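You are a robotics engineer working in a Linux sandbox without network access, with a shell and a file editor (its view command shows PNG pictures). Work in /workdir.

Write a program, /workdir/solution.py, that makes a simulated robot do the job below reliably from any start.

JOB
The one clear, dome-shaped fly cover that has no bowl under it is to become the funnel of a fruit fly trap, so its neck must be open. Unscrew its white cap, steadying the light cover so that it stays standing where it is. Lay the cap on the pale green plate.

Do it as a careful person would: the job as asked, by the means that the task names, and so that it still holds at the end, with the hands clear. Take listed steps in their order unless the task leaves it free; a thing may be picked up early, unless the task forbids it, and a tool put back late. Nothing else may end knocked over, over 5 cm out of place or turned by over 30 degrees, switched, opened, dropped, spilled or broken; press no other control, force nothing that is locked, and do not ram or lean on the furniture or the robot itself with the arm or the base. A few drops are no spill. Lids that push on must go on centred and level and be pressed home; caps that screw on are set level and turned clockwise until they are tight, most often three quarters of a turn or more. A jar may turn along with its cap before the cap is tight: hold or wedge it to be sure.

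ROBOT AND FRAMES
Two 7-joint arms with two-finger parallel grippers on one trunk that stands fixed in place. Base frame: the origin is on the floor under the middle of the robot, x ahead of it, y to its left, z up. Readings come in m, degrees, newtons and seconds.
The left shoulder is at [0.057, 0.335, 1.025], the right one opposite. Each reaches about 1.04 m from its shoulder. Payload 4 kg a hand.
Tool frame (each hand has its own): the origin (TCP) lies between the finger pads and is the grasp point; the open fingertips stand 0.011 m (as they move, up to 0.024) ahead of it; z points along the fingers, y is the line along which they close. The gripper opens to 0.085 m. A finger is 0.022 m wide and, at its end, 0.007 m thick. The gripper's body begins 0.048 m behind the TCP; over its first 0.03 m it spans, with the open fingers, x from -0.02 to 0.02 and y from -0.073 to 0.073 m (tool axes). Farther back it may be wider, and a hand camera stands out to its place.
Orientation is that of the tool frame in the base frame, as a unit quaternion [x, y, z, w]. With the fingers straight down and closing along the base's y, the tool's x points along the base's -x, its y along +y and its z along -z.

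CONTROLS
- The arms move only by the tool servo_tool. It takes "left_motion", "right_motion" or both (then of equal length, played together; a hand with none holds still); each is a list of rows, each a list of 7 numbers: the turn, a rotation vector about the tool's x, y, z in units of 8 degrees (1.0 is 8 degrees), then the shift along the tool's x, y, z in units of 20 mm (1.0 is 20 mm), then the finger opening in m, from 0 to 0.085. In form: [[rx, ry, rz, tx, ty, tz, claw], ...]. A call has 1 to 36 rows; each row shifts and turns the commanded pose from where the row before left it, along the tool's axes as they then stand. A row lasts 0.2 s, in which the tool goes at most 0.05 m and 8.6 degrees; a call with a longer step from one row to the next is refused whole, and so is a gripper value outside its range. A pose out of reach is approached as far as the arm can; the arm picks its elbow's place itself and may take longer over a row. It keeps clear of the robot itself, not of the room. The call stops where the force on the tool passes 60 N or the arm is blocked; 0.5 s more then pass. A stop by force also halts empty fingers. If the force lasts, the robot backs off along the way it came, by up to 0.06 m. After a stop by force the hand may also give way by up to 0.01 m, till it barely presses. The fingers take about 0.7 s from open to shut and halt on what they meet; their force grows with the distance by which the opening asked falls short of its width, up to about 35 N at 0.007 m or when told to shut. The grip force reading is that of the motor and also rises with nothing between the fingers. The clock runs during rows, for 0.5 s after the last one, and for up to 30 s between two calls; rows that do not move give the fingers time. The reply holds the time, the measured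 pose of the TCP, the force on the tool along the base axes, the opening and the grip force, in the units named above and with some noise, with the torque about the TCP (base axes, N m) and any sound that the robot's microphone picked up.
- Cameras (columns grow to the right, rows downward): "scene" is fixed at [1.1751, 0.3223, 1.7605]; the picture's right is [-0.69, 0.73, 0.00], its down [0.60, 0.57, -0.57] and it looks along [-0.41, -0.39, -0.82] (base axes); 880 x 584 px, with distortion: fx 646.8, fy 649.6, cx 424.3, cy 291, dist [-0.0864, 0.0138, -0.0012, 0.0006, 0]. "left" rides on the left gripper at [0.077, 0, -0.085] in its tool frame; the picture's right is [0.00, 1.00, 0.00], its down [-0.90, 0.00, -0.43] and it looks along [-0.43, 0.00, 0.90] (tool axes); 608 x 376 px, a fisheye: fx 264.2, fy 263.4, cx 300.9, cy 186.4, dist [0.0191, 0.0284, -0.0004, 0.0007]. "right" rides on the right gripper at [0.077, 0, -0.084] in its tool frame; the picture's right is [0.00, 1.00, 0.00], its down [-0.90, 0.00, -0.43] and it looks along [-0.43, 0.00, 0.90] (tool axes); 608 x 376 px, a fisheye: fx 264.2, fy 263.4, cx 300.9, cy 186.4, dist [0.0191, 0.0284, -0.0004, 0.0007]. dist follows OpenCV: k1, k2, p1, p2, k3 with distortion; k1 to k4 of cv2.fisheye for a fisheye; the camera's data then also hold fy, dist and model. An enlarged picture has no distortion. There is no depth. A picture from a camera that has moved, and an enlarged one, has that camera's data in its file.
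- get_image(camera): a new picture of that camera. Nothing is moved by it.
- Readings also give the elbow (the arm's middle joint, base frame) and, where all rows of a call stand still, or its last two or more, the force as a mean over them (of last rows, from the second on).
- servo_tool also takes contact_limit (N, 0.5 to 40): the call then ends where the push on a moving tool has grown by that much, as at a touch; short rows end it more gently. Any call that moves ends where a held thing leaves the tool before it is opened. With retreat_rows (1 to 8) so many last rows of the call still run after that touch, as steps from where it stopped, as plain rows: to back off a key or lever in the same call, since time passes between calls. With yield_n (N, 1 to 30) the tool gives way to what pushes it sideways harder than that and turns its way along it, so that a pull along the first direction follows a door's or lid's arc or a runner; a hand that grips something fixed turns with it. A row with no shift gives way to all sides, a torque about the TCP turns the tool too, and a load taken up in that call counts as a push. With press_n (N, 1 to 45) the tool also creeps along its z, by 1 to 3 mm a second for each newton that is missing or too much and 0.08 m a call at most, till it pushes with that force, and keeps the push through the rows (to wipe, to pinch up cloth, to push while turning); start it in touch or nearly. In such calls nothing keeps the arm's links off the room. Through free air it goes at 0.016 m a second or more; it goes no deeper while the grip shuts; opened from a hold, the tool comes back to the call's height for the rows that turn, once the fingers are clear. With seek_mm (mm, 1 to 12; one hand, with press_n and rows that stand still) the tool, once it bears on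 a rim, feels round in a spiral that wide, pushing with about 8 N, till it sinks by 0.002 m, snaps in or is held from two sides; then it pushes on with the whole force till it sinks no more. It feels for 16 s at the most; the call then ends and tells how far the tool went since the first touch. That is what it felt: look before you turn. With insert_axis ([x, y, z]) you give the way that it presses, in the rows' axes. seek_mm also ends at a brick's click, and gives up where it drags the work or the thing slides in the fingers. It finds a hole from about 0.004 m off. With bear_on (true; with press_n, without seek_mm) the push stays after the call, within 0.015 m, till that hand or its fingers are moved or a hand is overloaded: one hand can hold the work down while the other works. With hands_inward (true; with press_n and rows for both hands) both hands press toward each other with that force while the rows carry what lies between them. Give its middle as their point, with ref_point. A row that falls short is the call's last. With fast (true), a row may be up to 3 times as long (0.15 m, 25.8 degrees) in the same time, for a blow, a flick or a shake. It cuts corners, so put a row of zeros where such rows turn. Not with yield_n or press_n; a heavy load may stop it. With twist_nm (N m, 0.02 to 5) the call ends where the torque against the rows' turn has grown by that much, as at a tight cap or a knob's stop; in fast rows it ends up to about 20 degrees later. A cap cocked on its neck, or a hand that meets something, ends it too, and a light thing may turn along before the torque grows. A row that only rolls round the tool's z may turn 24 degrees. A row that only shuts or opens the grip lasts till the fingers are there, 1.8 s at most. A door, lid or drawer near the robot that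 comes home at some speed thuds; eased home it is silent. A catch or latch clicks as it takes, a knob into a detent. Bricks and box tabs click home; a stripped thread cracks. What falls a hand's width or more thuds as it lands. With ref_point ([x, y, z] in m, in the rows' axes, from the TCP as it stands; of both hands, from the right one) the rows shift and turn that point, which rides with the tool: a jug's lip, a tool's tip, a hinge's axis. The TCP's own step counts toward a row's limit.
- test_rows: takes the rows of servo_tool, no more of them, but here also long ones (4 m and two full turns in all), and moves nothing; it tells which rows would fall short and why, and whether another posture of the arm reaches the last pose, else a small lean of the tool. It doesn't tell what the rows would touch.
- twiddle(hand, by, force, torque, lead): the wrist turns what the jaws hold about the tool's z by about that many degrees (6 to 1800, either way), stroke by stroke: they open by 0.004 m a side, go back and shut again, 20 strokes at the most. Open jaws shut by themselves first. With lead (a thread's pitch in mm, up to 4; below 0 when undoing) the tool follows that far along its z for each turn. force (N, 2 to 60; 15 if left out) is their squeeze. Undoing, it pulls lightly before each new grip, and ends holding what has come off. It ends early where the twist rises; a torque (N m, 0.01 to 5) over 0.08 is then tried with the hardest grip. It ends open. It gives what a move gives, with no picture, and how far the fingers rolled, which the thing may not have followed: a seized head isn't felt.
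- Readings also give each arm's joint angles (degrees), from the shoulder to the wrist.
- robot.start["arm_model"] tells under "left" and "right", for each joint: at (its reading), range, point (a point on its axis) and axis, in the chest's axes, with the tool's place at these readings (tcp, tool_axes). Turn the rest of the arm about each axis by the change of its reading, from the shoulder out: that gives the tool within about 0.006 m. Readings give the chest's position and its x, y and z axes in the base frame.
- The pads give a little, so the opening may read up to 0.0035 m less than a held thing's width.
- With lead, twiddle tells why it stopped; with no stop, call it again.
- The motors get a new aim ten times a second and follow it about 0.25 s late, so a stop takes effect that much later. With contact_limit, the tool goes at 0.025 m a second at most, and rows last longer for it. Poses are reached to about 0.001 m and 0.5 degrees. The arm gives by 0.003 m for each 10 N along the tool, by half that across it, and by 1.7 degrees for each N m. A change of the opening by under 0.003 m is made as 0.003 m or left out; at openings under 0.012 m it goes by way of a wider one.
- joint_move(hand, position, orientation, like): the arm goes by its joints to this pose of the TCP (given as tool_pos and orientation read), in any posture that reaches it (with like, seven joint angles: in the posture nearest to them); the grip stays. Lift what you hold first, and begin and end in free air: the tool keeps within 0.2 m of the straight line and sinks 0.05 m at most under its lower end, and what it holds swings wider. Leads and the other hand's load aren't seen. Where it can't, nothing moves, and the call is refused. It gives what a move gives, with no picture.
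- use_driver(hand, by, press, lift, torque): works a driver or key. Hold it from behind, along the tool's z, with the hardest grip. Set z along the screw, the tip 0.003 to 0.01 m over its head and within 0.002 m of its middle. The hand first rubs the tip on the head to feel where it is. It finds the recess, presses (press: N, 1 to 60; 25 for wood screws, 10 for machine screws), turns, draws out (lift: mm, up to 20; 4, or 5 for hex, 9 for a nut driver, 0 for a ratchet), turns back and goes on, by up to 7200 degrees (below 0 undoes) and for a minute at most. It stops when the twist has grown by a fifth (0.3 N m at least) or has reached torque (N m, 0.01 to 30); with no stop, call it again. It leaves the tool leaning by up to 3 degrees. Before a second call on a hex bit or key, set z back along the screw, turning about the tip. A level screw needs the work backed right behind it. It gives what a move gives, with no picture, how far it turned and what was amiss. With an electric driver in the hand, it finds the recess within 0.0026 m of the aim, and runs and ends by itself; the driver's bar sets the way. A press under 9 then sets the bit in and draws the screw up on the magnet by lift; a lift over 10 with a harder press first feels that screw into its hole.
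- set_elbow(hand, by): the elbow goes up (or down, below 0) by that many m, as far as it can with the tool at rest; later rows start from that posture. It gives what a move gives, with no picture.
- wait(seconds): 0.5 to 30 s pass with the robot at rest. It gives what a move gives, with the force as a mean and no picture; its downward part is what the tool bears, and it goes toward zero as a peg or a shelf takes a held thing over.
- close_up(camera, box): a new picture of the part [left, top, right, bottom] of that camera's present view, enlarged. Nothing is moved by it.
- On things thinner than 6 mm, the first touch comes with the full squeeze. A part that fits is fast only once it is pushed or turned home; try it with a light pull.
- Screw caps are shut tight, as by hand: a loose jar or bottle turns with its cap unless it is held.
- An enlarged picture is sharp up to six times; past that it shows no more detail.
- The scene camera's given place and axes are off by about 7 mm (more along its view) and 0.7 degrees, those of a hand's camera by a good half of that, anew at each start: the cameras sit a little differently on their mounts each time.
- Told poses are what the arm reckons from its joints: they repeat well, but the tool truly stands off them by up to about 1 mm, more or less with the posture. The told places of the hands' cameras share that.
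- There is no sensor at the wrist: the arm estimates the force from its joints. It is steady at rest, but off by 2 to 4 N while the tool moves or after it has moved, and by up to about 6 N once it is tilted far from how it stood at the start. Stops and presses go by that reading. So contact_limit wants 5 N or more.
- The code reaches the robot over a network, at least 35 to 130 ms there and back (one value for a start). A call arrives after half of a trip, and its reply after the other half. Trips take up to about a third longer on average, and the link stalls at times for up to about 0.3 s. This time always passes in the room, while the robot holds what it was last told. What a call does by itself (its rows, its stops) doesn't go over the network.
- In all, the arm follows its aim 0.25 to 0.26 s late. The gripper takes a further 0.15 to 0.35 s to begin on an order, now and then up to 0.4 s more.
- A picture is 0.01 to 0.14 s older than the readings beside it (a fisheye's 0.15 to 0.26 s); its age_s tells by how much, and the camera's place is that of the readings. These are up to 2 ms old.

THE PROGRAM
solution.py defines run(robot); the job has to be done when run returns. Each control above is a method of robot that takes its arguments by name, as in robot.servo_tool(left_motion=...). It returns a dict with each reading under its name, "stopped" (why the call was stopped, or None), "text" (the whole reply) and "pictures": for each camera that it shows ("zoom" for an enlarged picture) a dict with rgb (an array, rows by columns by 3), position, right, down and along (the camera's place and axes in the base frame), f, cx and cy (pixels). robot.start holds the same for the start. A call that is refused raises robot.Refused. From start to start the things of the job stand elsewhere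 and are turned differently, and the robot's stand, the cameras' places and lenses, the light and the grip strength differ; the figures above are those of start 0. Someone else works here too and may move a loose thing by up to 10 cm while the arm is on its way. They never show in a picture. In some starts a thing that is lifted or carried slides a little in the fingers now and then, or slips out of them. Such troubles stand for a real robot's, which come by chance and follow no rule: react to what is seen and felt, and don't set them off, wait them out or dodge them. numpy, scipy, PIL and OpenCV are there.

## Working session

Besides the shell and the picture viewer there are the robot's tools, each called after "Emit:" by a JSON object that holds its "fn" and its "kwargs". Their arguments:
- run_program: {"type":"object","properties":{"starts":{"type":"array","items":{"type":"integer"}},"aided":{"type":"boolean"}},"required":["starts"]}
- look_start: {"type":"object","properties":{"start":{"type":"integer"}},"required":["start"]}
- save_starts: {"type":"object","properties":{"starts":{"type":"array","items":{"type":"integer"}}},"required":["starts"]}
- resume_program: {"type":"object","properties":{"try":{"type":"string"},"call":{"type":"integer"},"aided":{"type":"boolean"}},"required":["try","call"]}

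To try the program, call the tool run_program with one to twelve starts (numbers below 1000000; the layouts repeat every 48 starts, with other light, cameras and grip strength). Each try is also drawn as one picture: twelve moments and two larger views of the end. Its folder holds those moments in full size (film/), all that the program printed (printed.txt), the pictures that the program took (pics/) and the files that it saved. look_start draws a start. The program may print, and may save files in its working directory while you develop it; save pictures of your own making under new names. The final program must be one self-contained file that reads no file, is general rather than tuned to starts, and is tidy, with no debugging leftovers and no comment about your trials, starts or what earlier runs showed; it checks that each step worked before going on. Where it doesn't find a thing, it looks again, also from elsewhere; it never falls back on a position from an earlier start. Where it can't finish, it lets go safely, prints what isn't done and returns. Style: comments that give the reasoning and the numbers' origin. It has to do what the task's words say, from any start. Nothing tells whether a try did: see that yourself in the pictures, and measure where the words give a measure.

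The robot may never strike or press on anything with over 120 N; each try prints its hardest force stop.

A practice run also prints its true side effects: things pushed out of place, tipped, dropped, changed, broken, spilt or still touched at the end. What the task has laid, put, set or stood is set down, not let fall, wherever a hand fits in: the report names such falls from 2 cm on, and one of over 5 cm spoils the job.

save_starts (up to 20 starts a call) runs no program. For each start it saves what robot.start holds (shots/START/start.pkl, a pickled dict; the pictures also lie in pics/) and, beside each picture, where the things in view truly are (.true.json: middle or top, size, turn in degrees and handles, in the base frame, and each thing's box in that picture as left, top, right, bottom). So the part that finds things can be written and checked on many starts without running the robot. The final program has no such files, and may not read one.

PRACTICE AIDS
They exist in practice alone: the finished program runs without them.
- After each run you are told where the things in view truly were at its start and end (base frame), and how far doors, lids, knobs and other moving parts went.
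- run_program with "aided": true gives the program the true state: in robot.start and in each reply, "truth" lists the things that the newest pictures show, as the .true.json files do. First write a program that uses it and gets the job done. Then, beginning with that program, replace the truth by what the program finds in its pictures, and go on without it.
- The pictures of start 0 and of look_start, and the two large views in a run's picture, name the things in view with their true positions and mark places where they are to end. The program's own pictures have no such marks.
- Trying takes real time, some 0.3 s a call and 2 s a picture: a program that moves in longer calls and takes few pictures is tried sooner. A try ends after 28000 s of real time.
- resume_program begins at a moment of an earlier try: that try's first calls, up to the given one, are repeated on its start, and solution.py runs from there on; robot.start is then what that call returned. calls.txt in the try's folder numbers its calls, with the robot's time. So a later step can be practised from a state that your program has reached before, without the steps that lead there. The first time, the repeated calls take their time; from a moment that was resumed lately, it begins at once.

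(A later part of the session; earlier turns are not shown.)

View /workdir/dev/v.jpg

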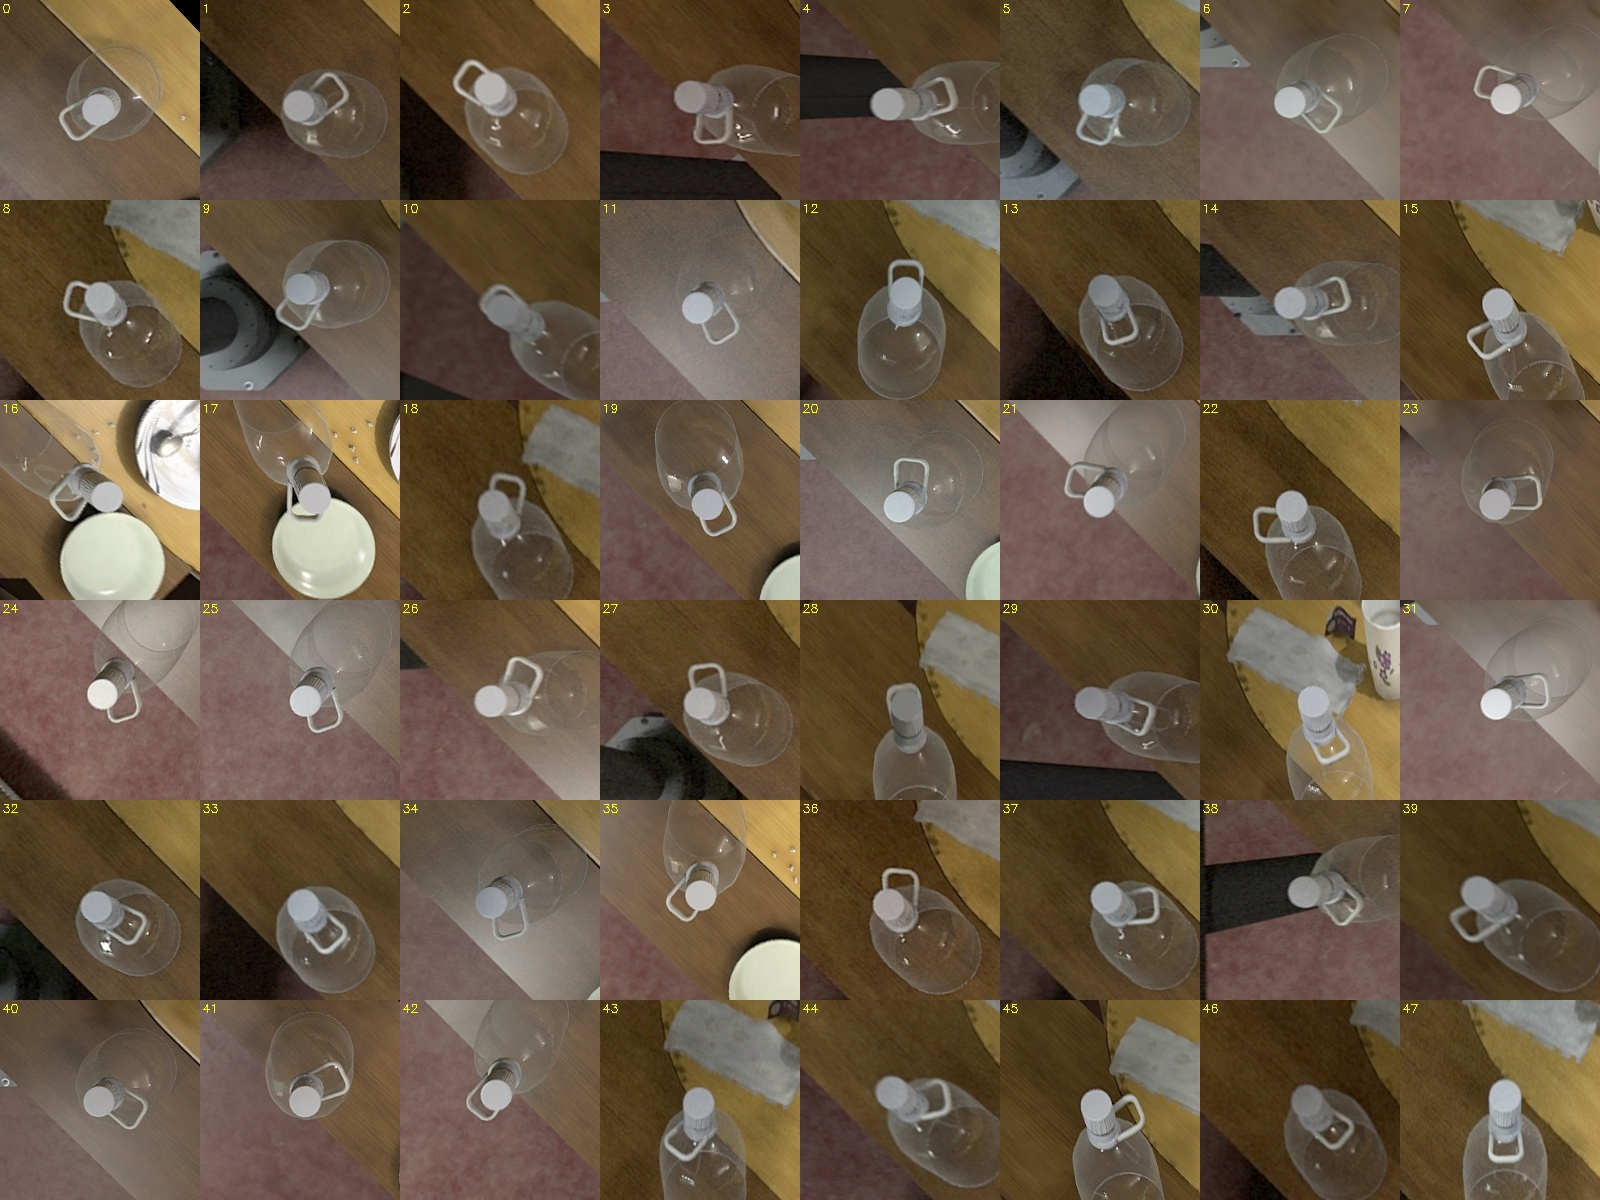

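```bash
cd /workdir; ls; ls src dev runs; cat src/a_head.py
```

```text
dev
pics
runs
shots
solution.py
src
start0
dev:
base.py
col.py
e1.py
e2.py
e3.py
e4.py
e5.py
e6.py
hand.py
io_.py
k1.py
kin.py
m0.jpg
m1.jpg
m2.jpg
m3.jpg
m4.jpg
m5.jpg
m6.jpg
m7.jpg
mk.sh
mont.py
prof.py
prof2.py
reach.py
summ.py
tplan.py
tplan2.py
v.jpg

runs:
004_start0
005_start34
006_start34
007_start38
008_start38
009_start38
010_start38
011_start27

src:
a_head.py
c_plan.py
"""Unscrew the cap of the empty fly cover and lay it on the pale green plate.

The cover stands too far off for a grip from straight above, and it is so light
that it creeps away from a finger that presses on its dome. So one hand pinches
its carrying loop while the other turns the cap from the side, stroke by stroke.
The right hand then takes the loose cap with a grip that suits the far plate.

Lengths are in m, angles in degrees. A pose is (TCP position, matrix whose
columns are the tool's axes), both in the base frame.
"""
from types import SimpleNamespace

import cv2
import numpy as np
from scipy import ndimage
from scipy.optimize import least_squares
from scipy.spatial.distance import cdist
from scipy.spatial.transform import Rotation

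# Shapes of the things, measured in rectified pictures. Heights on the cover
# count from the top of its shut cap.
CAP_R, CAP_H = 0.025, 0.017
COVER_H = 0.150
COVER_OUTLINE = np.array([(0, 0), (CAP_R, 0), (CAP_R, -0.029), (0.0275, -0.029),
                          (0.0275, -0.036), (0.046, -0.051), (0.063, -0.062),
                          (0.071, -0.074), (0.077, -0.100), (0.077, -COVER_H)])
# The loop is a U of 7 mm tube in a plane that rises outward. Half of its middle
# line, as (outward, sideways):
LOOP_HALF = np.array([(0.020, 0.0238), (0.053, 0.0255), (0.059, 0.0245),
                      (0.0636, 0.021), (0.067, 0.016), (0.068, 0.010), (0.068, 0)])
LOOP_R, LOOP_Z, LOOP_SLOPE = 0.0036, -0.0335, 0.135
PLATE_R, PLATE_H = 0.101, 0.022
WELL_R, WELL_H = 0.072, 0.005       # the plate's flat middle
# The thread: the cap rises 3 mm in the three quarters of a turn that free it.
THREAD_TURN, THREAD_RISE = 270, 0.003

HANDS = ("left", "right")
SIDE = {"left": 1, "right": -1}     # sign of y on that hand's side
UP = np.array([0.0, 0.0, 1.0])
# Openings: 6 mm of play on each side of the cap and of the loop's tube.
CAP_OPEN, LOOP_OPEN = 0.062, 0.020
CAP_SHUT = 0.035                    # over 7 mm short of the cap: the full squeeze


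class Trouble(Exception):
    """A step did not work; the text tells what was seen or felt."""


# ---------------------------------------------------------------- geometry

def unit(v):
    return np.asarray(v, float) / np.linalg.norm(v)


def heading(azimuth):
    a = np.radians(azimuth)
    return np.stack([np.cos(a), np.sin(a), np.zeros_like(a)], -1)


def azimuth_of(v):
    return np.degrees(np.arctan2(v[1], v[0]))


def wrapped(angle):
    return (angle + 180) % 360 - 180


def turn(axis, angle):
    return Rotation.from_rotvec(np.radians(angle) * np.asarray(axis, float)).as_matrix()


def facing(azimuth, dip, roll=0):
    """Tool axes: fingers toward the azimuth and dipping; unrolled, the camera is on top."""
    z = np.cos(np.radians(dip)) * heading(azimuth) - np.sin(np.radians(dip)) * UP
    y = heading(azimuth - 90)
    return np.column_stack([np.cross(y, z), y, z]) @ turn(UP, roll)


def backed(pose, back=0.0, up=0.0):
    return pose[0] - back * pose[1][:, 2] + up * UP, pose[1]


def loop_points(top, yaw, flat):
    """Points (outward, sideways) of the loop's plane, in the base frame."""
    flat = np.asarray(flat)
    return (top + LOOP_Z * UP + flat[..., :1] * (heading(yaw) + LOOP_SLOPE * UP)
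            + flat[..., 1:] * heading(yaw + 90))


def loop_line(count):
    """Evenly spaced (outward, sideways) points along the whole loop."""
    line = np.vstack([LOOP_HALF, LOOP_HALF[-2::-1] * (1, -1)])
    s = np.r_[0, np.cumsum(np.linalg.norm(np.diff(line, axis=0), axis=1))]
    at = np.linspace(0, s[-1], count)
    return np.column_stack([np.interp(at, s, line[:, 0]), np.interp(at, s, line[:, 1])])


def fingertip(opening):
    """How far the tips stand ahead of the TCP: they swing on links of 57 mm."""
    return np.sqrt(0.0572 ** 2 - (opening / 2 - 0.0055) ** 2) - 0.033


def hand_shape(opening):
    """Balls (x, y, z, radius) in the tool frame that fill the hand's pictured outline."""
    h, tip = opening / 2, fingertip(opening)
    paired = [  # (one end, other end, radius), mirrored in x and in y
        ((0.0075, h + 0.0035, tip - 0.003), (0.0075, h + 0.0035, tip - 0.038), 0.004),  # pad
        ((0, h + 0.008, tip - 0.011), (0, h + 0.008, tip - 0.042), 0.006),              # finger
        ((0.007, h + 0.023, tip - 0.050), (0.007, 0.057 + h / 5, -0.066 - h / 2), 0.008),  # links
        ((0.012, h + 0.0065, tip - 0.045), (0.012, 0.013, -0.080), 0.008),
        ((0, 0, -0.070), (0, 0.024, -0.085), 0.022)]                                    # palm
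    single = [((0, 0, -0.128), (0, 0, -0.310), 0.046),                # wrist
              ((-0.042, 0, -0.097), (-0.042, 0, -0.110), 0.021),      # box under the wrist
              ((0.055, 0, -0.115), (0.082, 0, -0.100), 0.021),        # camera
              ((0.057, -0.03, -0.153), (0.057, 0.03, -0.153), 0.026)]  # housing behind it
    balls = []
    for parts, mirrors in ((paired, [(1, 1), (1, -1), (-1, 1), (-1, -1)]), (single, [(1, 1)])):
        for a, b, radius in parts:
            count = int(np.linalg.norm(np.subtract(a, b)) / (1.3 * radius)) + 2
            balls += [(x * mx, y * my, z, radius)
                      for x, y, z in np.linspace(a, b, count) for mx, my in mirrors]
    return np.unique(np.round(balls, 5) + 0.0, axis=0)


def placed(shape, pose):
    return np.column_stack([shape[:, :3] @ pose[1].T + pose[0], shape[:, 3]])


def gap(a, b):
    return (cdist(a[:, :3], b[:, :3]) - a[:, 3:] - b[:, 3]).min()


def gap_to_dome(balls, top):
    """Least distance from the balls to a cover's body and cap (its loop is left out)."""
    d = balls[:, :3] - top
    rz = np.column_stack([np.hypot(d[:, 0], d[:, 1]), d[:, 2]])
    a, ab = COVER_OUTLINE[:-1], np.diff(COVER_OUTLINE, axis=0)
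    t = np.clip(((rz[:, None] - a) * ab).sum(-1) / (ab ** 2).sum(-1), 0, 1)
    distance = np.linalg.norm(rz[:, None] - a - t[..., None] * ab, axis=-1).min(1)
    inside = (rz[:, 1] < 0) & (rz[:, 0] < np.interp(-rz[:, 1], -COVER_OUTLINE[1:, 1], COVER_OUTLINE[1:, 0]))
    return (np.where(inside, -distance, distance) - balls[:, 3]).min()


class Arm:
    """One arm's kinematics, from the model that the robot gives at the start."""

    def __init__(self, start, hand):
        model = start["arm_model"][hand]
        chest, origin = np.array(start["chest axes"]).T, np.array(start["chest position"])
        self.at, self.range = np.array(model["at"]), np.array(model["range"])
        self.points = np.array(model["point"]) @ chest.T + origin
        self.axes = [unit(chest @ axis) for axis in model["axis"]]
        self.tool = chest @ model["tcp"] + origin, chest @ np.array(model["tool_axes"]).T
        self.shoulder = np.r_[self.points[0, :2], self.points[1, 2]]
        joints = [self.shoulder, self.points[3], self.points[5], self.tool[0]]
        self.upper, self.fore, self.wrist = np.linalg.norm(np.diff(joints, axis=0), axis=1)

    def forward(self, angles):
        p, axes = self.tool
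        for i in reversed(range(7)):
            r = turn(self.axes[i], angles[i] - self.at[i])
            p, axes = self.points[i] + r @ (p - self.points[i]), r @ axes
        return p, axes

    def posture(self, pose):
        """Joint angles for a pose, with the elbow up and the rolling joints far from their ends."""
        def misfit(q):
            p, axes = self.forward(q)
            twist = Rotation.from_matrix(axes @ pose[1].T).as_rotvec()
            return np.r_[p - pose[0], 0.2 * twist, 1e-5 * q[[2, 4, 6]] * (3, 1, 1)]
        fits = [least_squares(misfit, [10, 50, 0, 70, 0, bend, 0], bounds=self.range.T, x_scale=50)
                for bend in (-40, 40)]
        return min(fits, key=lambda fit: fit.cost).x

    def slack(self, pose):
        """How much farther the arm could stretch; -1 where the wrist would bend near its end."""
        to_wrist = pose[0] - self.wrist * pose[1][:, 2] - self.shoulder
        d = np.linalg.norm(to_wrist)
        cos = np.clip((d * d + self.fore ** 2 - self.upper ** 2) / (2 * d * self.fore), -1, 1)
        forearm = turn(unit(np.cross(UP, to_wrist)), np.degrees(np.arccos(cos))) @ to_wrist / d
        if forearm @ pose[1][:, 2] < np.cos(np.radians(self.range[5, 1] - 12)):
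            return -1.0
        return self.upper + self.fore - d

    def bearing(self, point):
        return azimuth_of(point - self.shoulder)
```

```bash
cd /workdir; cat src/c_plan.py; cat dev/base.py; cat dev/io_.py; cat dev/mont.py; cat dev/mk.sh
```

```text
# ---------------------------------------------------------------- planning

def loop_grip(top, yaw, spot, azimuth, flip):
    """The pads lie in the loop's plane (else they tilt the cover), the tube 12 mm inside the tips."""
    normal = unit(UP - LOOP_SLOPE * heading(yaw))
    z = unit(heading(azimuth) - (heading(azimuth) @ normal) / normal[2] * UP)
    y = flip * normal
    return loop_points(top, yaw, spot) - 0.012 * z, np.column_stack([np.cross(y, z), y, z])


def cap_grip(top, azimuth, dip, ahead=0.0):
    """Pose that takes the cap by its sides, with its axis so far ahead of the TCP.

    Where a pad (22 mm wide) crosses the cap's axis it ends 2.5 mm over the cap's
    lower edge, so that it never grips the fixed ring below.
    """
    axes, a = facing(azimuth, dip), np.radians(dip)
    down = min(0.011 / np.cos(a), (fingertip(2 * CAP_R) - ahead) / max(np.sin(a), 1e-3))
    return top + (down - CAP_H + 0.0025) * UP - ahead * axes[:, 2], axes


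def longest_run(flags):
    labels, count = ndimage.label(flags)
    if not count:
        return np.array([], int)
    return np.flatnonzero(labels == 1 + np.argmax(np.bincount(labels)[1:]))


def loop_grips(arm, hand, top, yaw, others):
    """All grips on the loop that are in reach and clear of the covers, best first."""
    shape, found = hand_shape(LOOP_OPEN), []
    spots = [(u, s * v) for u, v in ((0.054, 0.0254), (0.0636, 0.021), (0.068, 0.008)) for s in (1, -1)]
    for swing in range(-20, 71, 5):     # outward from the line from the shoulder
        azimuth = arm.bearing(top) - SIDE[hand] * swing
        for spot in spots:
            # The camera goes on the hand's own side, away from the other hand.
            pose = loop_grip(top, yaw, spot, azimuth, -SIDE[hand])
            slack = arm.slack(pose)
            if slack < 0.003:
                continue
            way_in = np.vstack([placed(shape, backed(pose, back)) for back in (0, 0.02, 0.05)])
            room = gap_to_dome(way_in, top)
            if room > 0.002 and all(gap_to_dome(way_in, other) > 0.05 for other in others):
                # A wide swing takes the wrist toward the rest of the laid table.
                merit = (4000 * min(room, 0.007) + 1000 * min(slack, 0.012)
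                         - 0.6 * max(swing - 35, 0) + 500 * np.hypot(*spot))
                found.append(SimpleNamespace(merit=merit, spot=spot, azimuth=azimuth,
                                             balls=placed(shape, pose)))
    return sorted(found, key=lambda grip: -grip.merit)


def plan_hands(arms, top, yaw, others):
    """Choose who holds the loop and how, and the turning hand's dip and stroke; None if no way."""
    shape, best = hand_shape(CAP_OPEN), None
    for holder, turner in (HANDS, HANDS[::-1]):
        arm = arms[turner]
        azimuths = arm.bearing(top) + np.arange(-48, 49, 4)
        styles = {}
        for dip, ahead in ((60, 0), (50, 0), (42, 0), (35, 0), (30, 0.006), (25, 0.01), (20, 0.01)):
            poses = [cap_grip(top, azimuth, dip, ahead) for azimuth in azimuths]
            styles[dip, ahead] = [placed(shape, p) if arm.slack(p) > 0.004 else None for p in poses]
        for grip in loop_grips(arms[holder], holder, top, yaw, others)[:25]:
            for (dip, ahead), sweep in styles.items():
                gaps = np.array([-1 if balls is None else gap(balls, grip.balls) for balls in sweep])
                run = longest_run(gaps > 0.006)
                while len(run) > 16:    # 60 degrees do; drop the end that is tighter or farther out
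                    ends = [min(gaps[i], 0.02) - 1e-4 * abs(i - len(gaps) // 2) for i in run[[0, -1]]]
                    run = run[1:] if ends[0] < ends[1] else run[:-1]
                if len(run) < 5:
                    continue
                first, last = azimuths[run[[0, -1]]]
                merit = (grip.merit + min(last - first, 40) + 0.2 * (last - first)
                         + 1500 * min(gaps[run].min(), 0.015) + 0.1 * dip)
                if best is None or merit > best.merit:
                    best = SimpleNamespace(merit=merit, holder=holder, turner=turner, spot=grip.spot,
                                           azimuth=grip.azimuth, dip=dip, ahead=ahead,
                                           first=first, last=last)
    return best


import pickle, json
import cv2
np.set_printoptions(precision=4,suppress=True,linewidth=170)
class B:
    def __init__(s,robot):
        s.r=robot; s.s=dict(robot.start); s.n=0; s.cmd={h:s.pose(h) for h in ('left','right')}
        s.claw={h:min(.085,robot.start[h+'_width']) for h in('left','right')}
        s.kin={h:Kin(robot.start,h) for h in ('left','right')} if 'arm_model' in robot.start else None
    def up(s,rep):
        s.s.update(rep)
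        x=[l for l in rep['text'].split('\n') if not l.startswith(('left_','right_','chest','time_s','left joints','right joints','stopped'))]
        if x: print('   NOTE',x)
        return rep
    def pose(s,h): return np.array(s.s[h+'_tool_pos']),Rot.from_quat(s.s[h+'_orientation']).as_matrix()
    def rows(s,h,way,claw=None,step=.03,ang=7.,start=None):
        p,R=start or s.cmd[h]; out=[]
        if claw is None: claw=s.claw[h]
        for p1,R1 in way:
            rv=Rot.from_matrix(R.T@R1).as_rotvec(); d=np.array(p1)-p
            n=int(max(1,np.ceil(np.linalg.norm(d)/step),np.ceil(np.degrees(np.linalg.norm(rv))/ang)))
            for i in range(n):
                out.append([*(np.degrees(rv)/n/8),*(R.T@d/n/.02),claw]); R=R@Rot.from_rotvec(rv/n).as_matrix()
            p=np.array(p1)
        return [[float(x) for x in r] for r in out]
    def go(s,h,p,R,claw=None,step=.03,ang=7.,**kw):
        return s.path(h,[(p,R)],claw,step,ang,**kw)
    def path(s,h,way,claw=None,step=.03,ang=7.,**kw):
        if claw is not None: s.claw[h]=claw
        rows=s.rows(h,way,claw,step,ang)
        for i in range(0,len(rows),36):
            rep=s.up(s.r.servo_tool(**{h+'_motion':rows[i:i+36]},**kw))
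            if rep['stopped']: break
        p,R=s.pose(h); s.cmd[h]=(p,R) if rep['stopped'] else (np.array(way[-1][0],float),way[-1][1])
        print('go',h[0],'mm',np.round((p-way[-1][0])*1e3,1),'deg',np.round(np.degrees(Rot.from_matrix(R@way[-1][1].T).as_rotvec()),1),s.brief(h),rep['stopped'] or '')
        return rep
    def brief(s,h):
        return 't %.0f F %s T %s w %.4f g %.0f'%(s.s['time_s'],s.s[h+'_wrist_force'],s.s[h+'_torque'],s.s[h+'_width'],s.s[h+'_grasp_force'])
    def grip(s,h,w):
        s.claw[h]=w; rep=s.up(s.r.servo_tool(**{h+'_motion':[[0,0,0,0,0,0,w]]})); print('grip',h,s.pose(h)[0],s.brief(h),rep['stopped']); return rep
    def jm(s,h,p,R,like=None):
        kw={} if like is None else {'like':[float(x) for x in like]}
        rep=s.up(s.r.joint_move(hand=h,position=[float(x) for x in p],orientation=[float(x) for x in Rot.from_matrix(R).as_quat()],**kw))
        s.cmd[h]=(np.array(p,float),R); print('jm',h,s.s[h+'_joint angles'],rep['stopped'] or ''); return rep
    def pic(s,cam): return s.r.get_image(camera=cam)['pictures'][cam]
    def zoom(s,cam,pic,P,half):
        u,v=project(pic,np.array(P,float)); H,W=pic['rgb'].shape[:2]
        hx,hy=half*W/H,half
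        u=np.clip(u,hx,W-hx);v=np.clip(v,hy,H-hy)
        return s.r.close_up(camera=cam,box=[int(u-hx),int(v-hy),int(u+hx),int(v+hy)])['pictures']['zoom']
def project(pic,P):
    d=np.asarray(P,float)-pic['position']
    x,y,z=d@pic['right'],d@pic['down'],d@pic['along']
    k=pic.get('dist'); f=pic['f']; fy=pic.get('fy',f)
    if pic.get('model')=='fisheye':
        r=np.hypot(x,y)+1e-12; t=np.arctan2(r,z); td=t*(1+k[0]*t**2+k[1]*t**4+k[2]*t**6+k[3]*t**8)
        a,b=x/r*td,y/r*td
    else:
        a,b=x/z,y/z
        if k is not None:
            r2=a*a+b*b; g=1+k[0]*r2+k[1]*r2**2+k[4]*r2**3
            a,b=a*g+2*k[2]*a*b+k[3]*(r2+2*a*a),b*g+k[2]*(r2+2*b*b)+2*k[3]*a*b
    return np.stack([pic['cx']+f*a,pic['cy']+fy*b],-1)
def thing(rep,name):
    t=rep['truth']
    if isinstance(t,dict): t=t.get('things',sum([v if isinstance(v,list) else v.get('things',[]) for v in t.values() if not isinstance(v,float)],[]))
    for x in t:
        if x['name']==name: return x

def tr(b,cam='scene'):
    rep=b.r.get_image(camera=cam)
    print('   TRUE',*[(n[-3:],t['centre'],t['yaw'],t['tilt']) for n in ('dip bowl cover','dip bowl cover cap') for t in [thing(rep,n)] if t])
    return rep['pictures'][cam]
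def roll(R,a): return R@axrot(np.array([0,0,1.]),np.radians(a))
import json,cv2,numpy as np,sys
sys.path.insert(0,'/workdir/dev')
exec(open('/workdir/dev/kin.py').read()); exec(open('/workdir/dev/base.py').read())
def load(f):
    p=json.load(open(f[:-4]+'.json')); p={k:(np.array(v,float) if isinstance(v,list) else v) for k,v in p.items()}
    p['rgb']=cv2.imread(f)[:,:,::-1].copy(); return p
def rect(p,c,u,v,ur,vr,res):
    U,V=np.meshgrid(np.arange(ur[0],ur[1],res),np.arange(vr[1],vr[0],-res))
    P=np.array(c)+U[...,None]*u+V[...,None]*v
    m=project(p,P).astype(np.float32)
    return cv2.remap(p['rgb'],m[...,0],m[...,1],cv2.INTER_CUBIC)
import sys,cv2,numpy as np
out,cols,w=sys.argv[1],int(sys.argv[2]),int(sys.argv[3])
ims=[]
for f in sys.argv[4:]:
    im=cv2.imread(f); h=int(w*.64); s=min(w/im.shape[1],h/im.shape[0]); im=cv2.resize(im,None,fx=s,fy=s,interpolation=cv2.INTER_AREA if s<1 else cv2.INTER_CUBIC)
    im=(255*(im/255.)**.8).astype(np.uint8)
    c=np.zeros((h,w,3),np.uint8); c[:im.shape[0],:im.shape[1]]=im[:h,:w]
    cv2.putText(c,'/'.join([f.split('/')[1][-12:],f.split('/')[-1][:-4]]),(4,14),0,.45,(0,255,255),1); ims.append(c)
while len(ims)%cols: ims.append(ims[0]*0)
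cv2.imwrite(out,np.vstack([np.hstack(ims[i:i+cols]) for i in range(0,len(ims),cols)]))
#!/bin/bash
cat dev/kin.py dev/base.py "$@" > solution.py
```

```bash
cd /workdir; cat dev/e6.py; cat dev/e5.py; ls runs/011_start27 runs/011_start27/pics runs/009_start38/pics; cat runs/011_start27/printed.txt | head -80; cat dev/tplan2.py
```

```text
def run(robot):
    b=B(robot); sc=robot.start['pictures']['scene']
    p=np.array([.72,.18,1.05]); v=unit(sc['position']-(p-[.07,0,0]))
    z=unit(np.cross(v,np.cross([1,0,-.3],v)))
    R=np.c_[v,np.cross(z,v),z]
    q,e=b.kin['left'].ik(p,R,np.radians([20,30,0,90,0,-20,0]))
    b.jm('left',p,R,np.degrees(q)); out=[]
    for RR,w in ((R,.062),(R,.007),(roll(R,90),.007)):
        b.go('left',p,RR,w); b.grip('left',w)
        zz=b.zoom('scene',sc,p-z*.07,125); out.append((zz,b.pose('left')))
    pickle.dump(out,open('hand.pkl','wb'))
def run(robot):
    b=B(robot); b.claw['right']=0
    p,R=b.pose('left'); az=np.degrees(np.arctan2(R[1,0],R[0,0])); print(p,az)
    c=np.array([.6575,.0995,.902])
    for k in range(8):
        b.go('left',c,side(170,90),.062)
        b.grip('left',.03)
        b.go('left',c+[0,0,.0003],side(200,90))
        b.go('left',c+[0,0,.003],side(200,90));print('     R',b.pose('right')[0],b.brief('right'))
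        pic=tr(b,'left')
        b.go('left',c+[0,0,.006],side(200,90));print('     R',b.pose('right')[0],b.brief('right'))
        rep=robot.get_image(camera='left'); t=thing(rep,'dip bowl cover cap'); u=thing(rep,'dip bowl cover'); print(t['centre'],u['centre'],u['tilt'])
        if t['centre'][2]-u['centre'][2]>.075: break
        b.go('left',c,side(200,90))
        b.grip('left',.062)
    b.go('left',c+[0,0,.04],side(200,90))
    pic=tr(b,'left'); pic=tr(b,'right'); b.zoom('right',pic,c,60)
runs/009_start38/pics:
006_scene.json
006_scene.png
022_left.json
022_left.png
025_left.json
025_left.png
028_left.json
028_left.png
031_left.json
031_left.png
034_left.json
034_left.png
037_left.json
037_left.png
040_left.json
040_left.png

runs/011_start27:
calls.txt
film
film.png
hand.pkl
pics
printed.txt
solution.py

runs/011_start27/pics:
000_left.json
000_left.png
000_right.json
000_right.png
000_scene.json
000_scene.png
005_zoom.json
005_zoom.png
008_zoom.json
008_zoom.png
012_zoom.json
012_zoom.png
jm left [57.9, 33.7, 50.5, 96.0, 11.8, 13.5, -15.2] 
go l mm [-0.2 -0.4  0.1] deg [ 0.2 -0.2 -0. ] t 10 F [-1.3, 1.1, -1.1] T [0.0, -0.23, -0.17] w 0.0623 g 0 
grip left [0.7198 0.1797 1.0502] t 11 F [-1.3, 1.1, -1.1] T [0.01, -0.22, -0.17] w 0.0623 g 0 None
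go l mm [-0.2 -0.4  0.2] deg [ 0.2 -0.2 -0. ] t 13 F [-1.3, 1.1, -1.1] T [0.01, -0.22, -0.16] w 0.0061 g 0 
grip left [0.7197 0.1796 1.0502] t 14 F [-1.3, 1.0, -1.1] T [0.0, -0.23, -0.17] w 0.0061 g 0 None
go l mm [ 0.1 -0.4  0.1] deg [-0.   0.  -0.1] t 17 F [-1.0, -0.5, 0.7] T [0.3, 0.08, -0.15] w 0.0061 g 0 
grip left [0.72   0.1796 1.0497] t 18 F [-1.0, -0.4, 0.8] T [0.28, 0.09, -0.16] w 0.0061 g 0 None
from tplan import *
def feas(top,yaw,depth,opening,room0,tilts):
    shape=hand_shape(opening); best=None
    for hand in HANDS:
        arm=arms[hand]
        for swing in np.arange(0,71,2.5):
            az=arm.bearing(top)-SIDE[hand]*swing
            for u,v in ((0.046,.025),(0.054,0.0254),(0.059,.0245),(0.0636,0.021),(0.068,0.008)):
                p,R=loop_grip(top,yaw,(u,v*SIDE[hand]),az,-SIDE[hand]); p=p+(.012-depth)*R[:,2]
                if arm.slack((p,R))<.002: continue
                r=gap_to_dome(np.vstack([placed(shape,backed((p,R),b)) for b in (0,.02,.05)]),top)
                if r>room0: return True
    return False
for xy in ((.96,-.117),(.875,.092),(.8,0),(.85,0),(.9,0),(.95,0),(.976,.113),(1.0,0),(1.02,-.1)):
    top=np.r_[xy,.9]
    for depth,op in ((.012,.02),(.017,.017)):
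        print(xy,depth,op,''.join('+' if feas(top,y,depth,op,.002,0) else '.' for y in range(-70,71,5)),'(-70..70 by 5)')
```

View /workdir/start0/pics/000_scene.png

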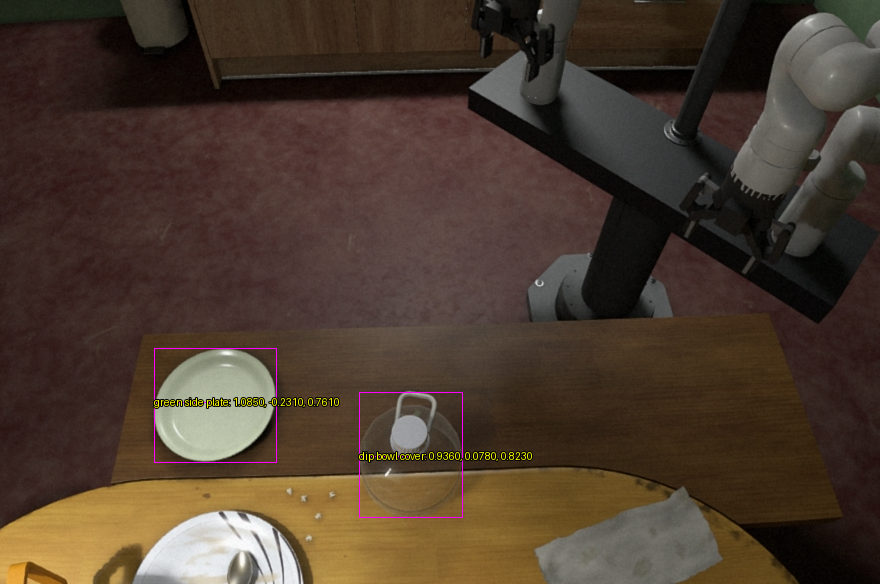

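```bash
cd /workdir; cat dev/e4.py; cat dev/kin.py | head -60; ls shots/3 shots/3/pics; python3 dev/mont.py dev/v.jpg 4 490 $(for i in 1 2 3 7 9 10 14 17 21 28 30 37; do ls shots/$i/pics/*scene.png; done)
```

```text
def run(robot):
    b=B(robot)
    c=np.array([.6585,.1,.9]); b.claw['right']=0
    b.path('left',[(c+[0,0,.05],side(170,90))],.062)
    b.path('left',[(c,side(170,90))],.062)
    b.grip('left',.03)
    for a in (2,4,6,8,10,13,16,20,30,50):
        b.go('left',c,side(170+a,90)); print('     R',b.pose('right')[0],b.brief('right'))
    tr(b,'left')
    for k in range(6):
        rep=b.up(robot.twiddle(hand='left',by=-90,force=30,lead=-3)); print(rep['stopped'],b.pose('left')[0],b.brief('left'))
        tr(b,'left')
import numpy as np
from scipy.spatial.transform import Rotation as Rot
from scipy.optimize import least_squares
def unit(v):
    v=np.asarray(v,float); return v/np.linalg.norm(v)
def axrot(a,t):
    K=np.array([[0,-a[2],a[1]],[a[2],0,-a[0]],[-a[1],a[0],0]])
    return np.eye(3)+np.sin(t)*K+(1-np.cos(t))*K@K
class Kin:
    def __init__(s,start,hand):
        m=start['arm_model'][hand]
        C=np.array(start['chest axes']).T; c=np.array(start['chest position'])
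        s.at=np.radians(m['at']); s.rng=np.radians(m['range'])
        s.pt=np.array(m['point'])@C.T+c; s.ax=np.array([unit(C@a) for a in m['axis']])
        s.tcp=C@m['tcp']+c; s.R=C@np.array(m['tool_axes']).T
    def fk(s,q,full=False):
        R=np.eye(3);t=np.zeros(3);P=[];A=[]
        for i in range(7):
            P.append(R@s.pt[i]+t);A.append(R@s.ax[i])
            Ri=axrot(s.ax[i],q[i]-s.at[i])
            t=t+R@(s.pt[i]-Ri@s.pt[i]);R=R@Ri
        if full: return R@s.tcp+t,R@s.R,np.array(P),np.array(A)
        return R@s.tcp+t,R@s.R
    def ik(s,p,R,q0,w=0.002):
        def f(q):
            a,b=s.fk(q)
            return np.r_[a-p,0.2*Rot.from_matrix(b@R.T).as_rotvec(),w*(q-q0)]
        r=least_squares(f,np.clip(q0,s.rng[:,0]+1e-3,s.rng[:,1]-1e-3),bounds=(s.rng[:,0],s.rng[:,1]))
        return r.x,np.linalg.norm(r.fun[:6])
def side(az,pitch):
    "tool axes: fingers toward azimuth az, dipping by pitch, camera on top"
    az,pitch=np.radians([az,pitch])
    z=np.array([np.cos(az)*np.cos(pitch),np.sin(az)*np.cos(pitch),-np.sin(pitch)])
    y=np.array([np.sin(az),-np.cos(az),0])
    return np.c_[np.cross(y,z),y,z]
shots/3:
pics
start.pkl

shots/3/pics:
000_left.json
000_left.png
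000_left.true.json
000_right.json
000_right.png
000_right.true.json
000_scene.json
000_scene.png
000_scene.true.json
```

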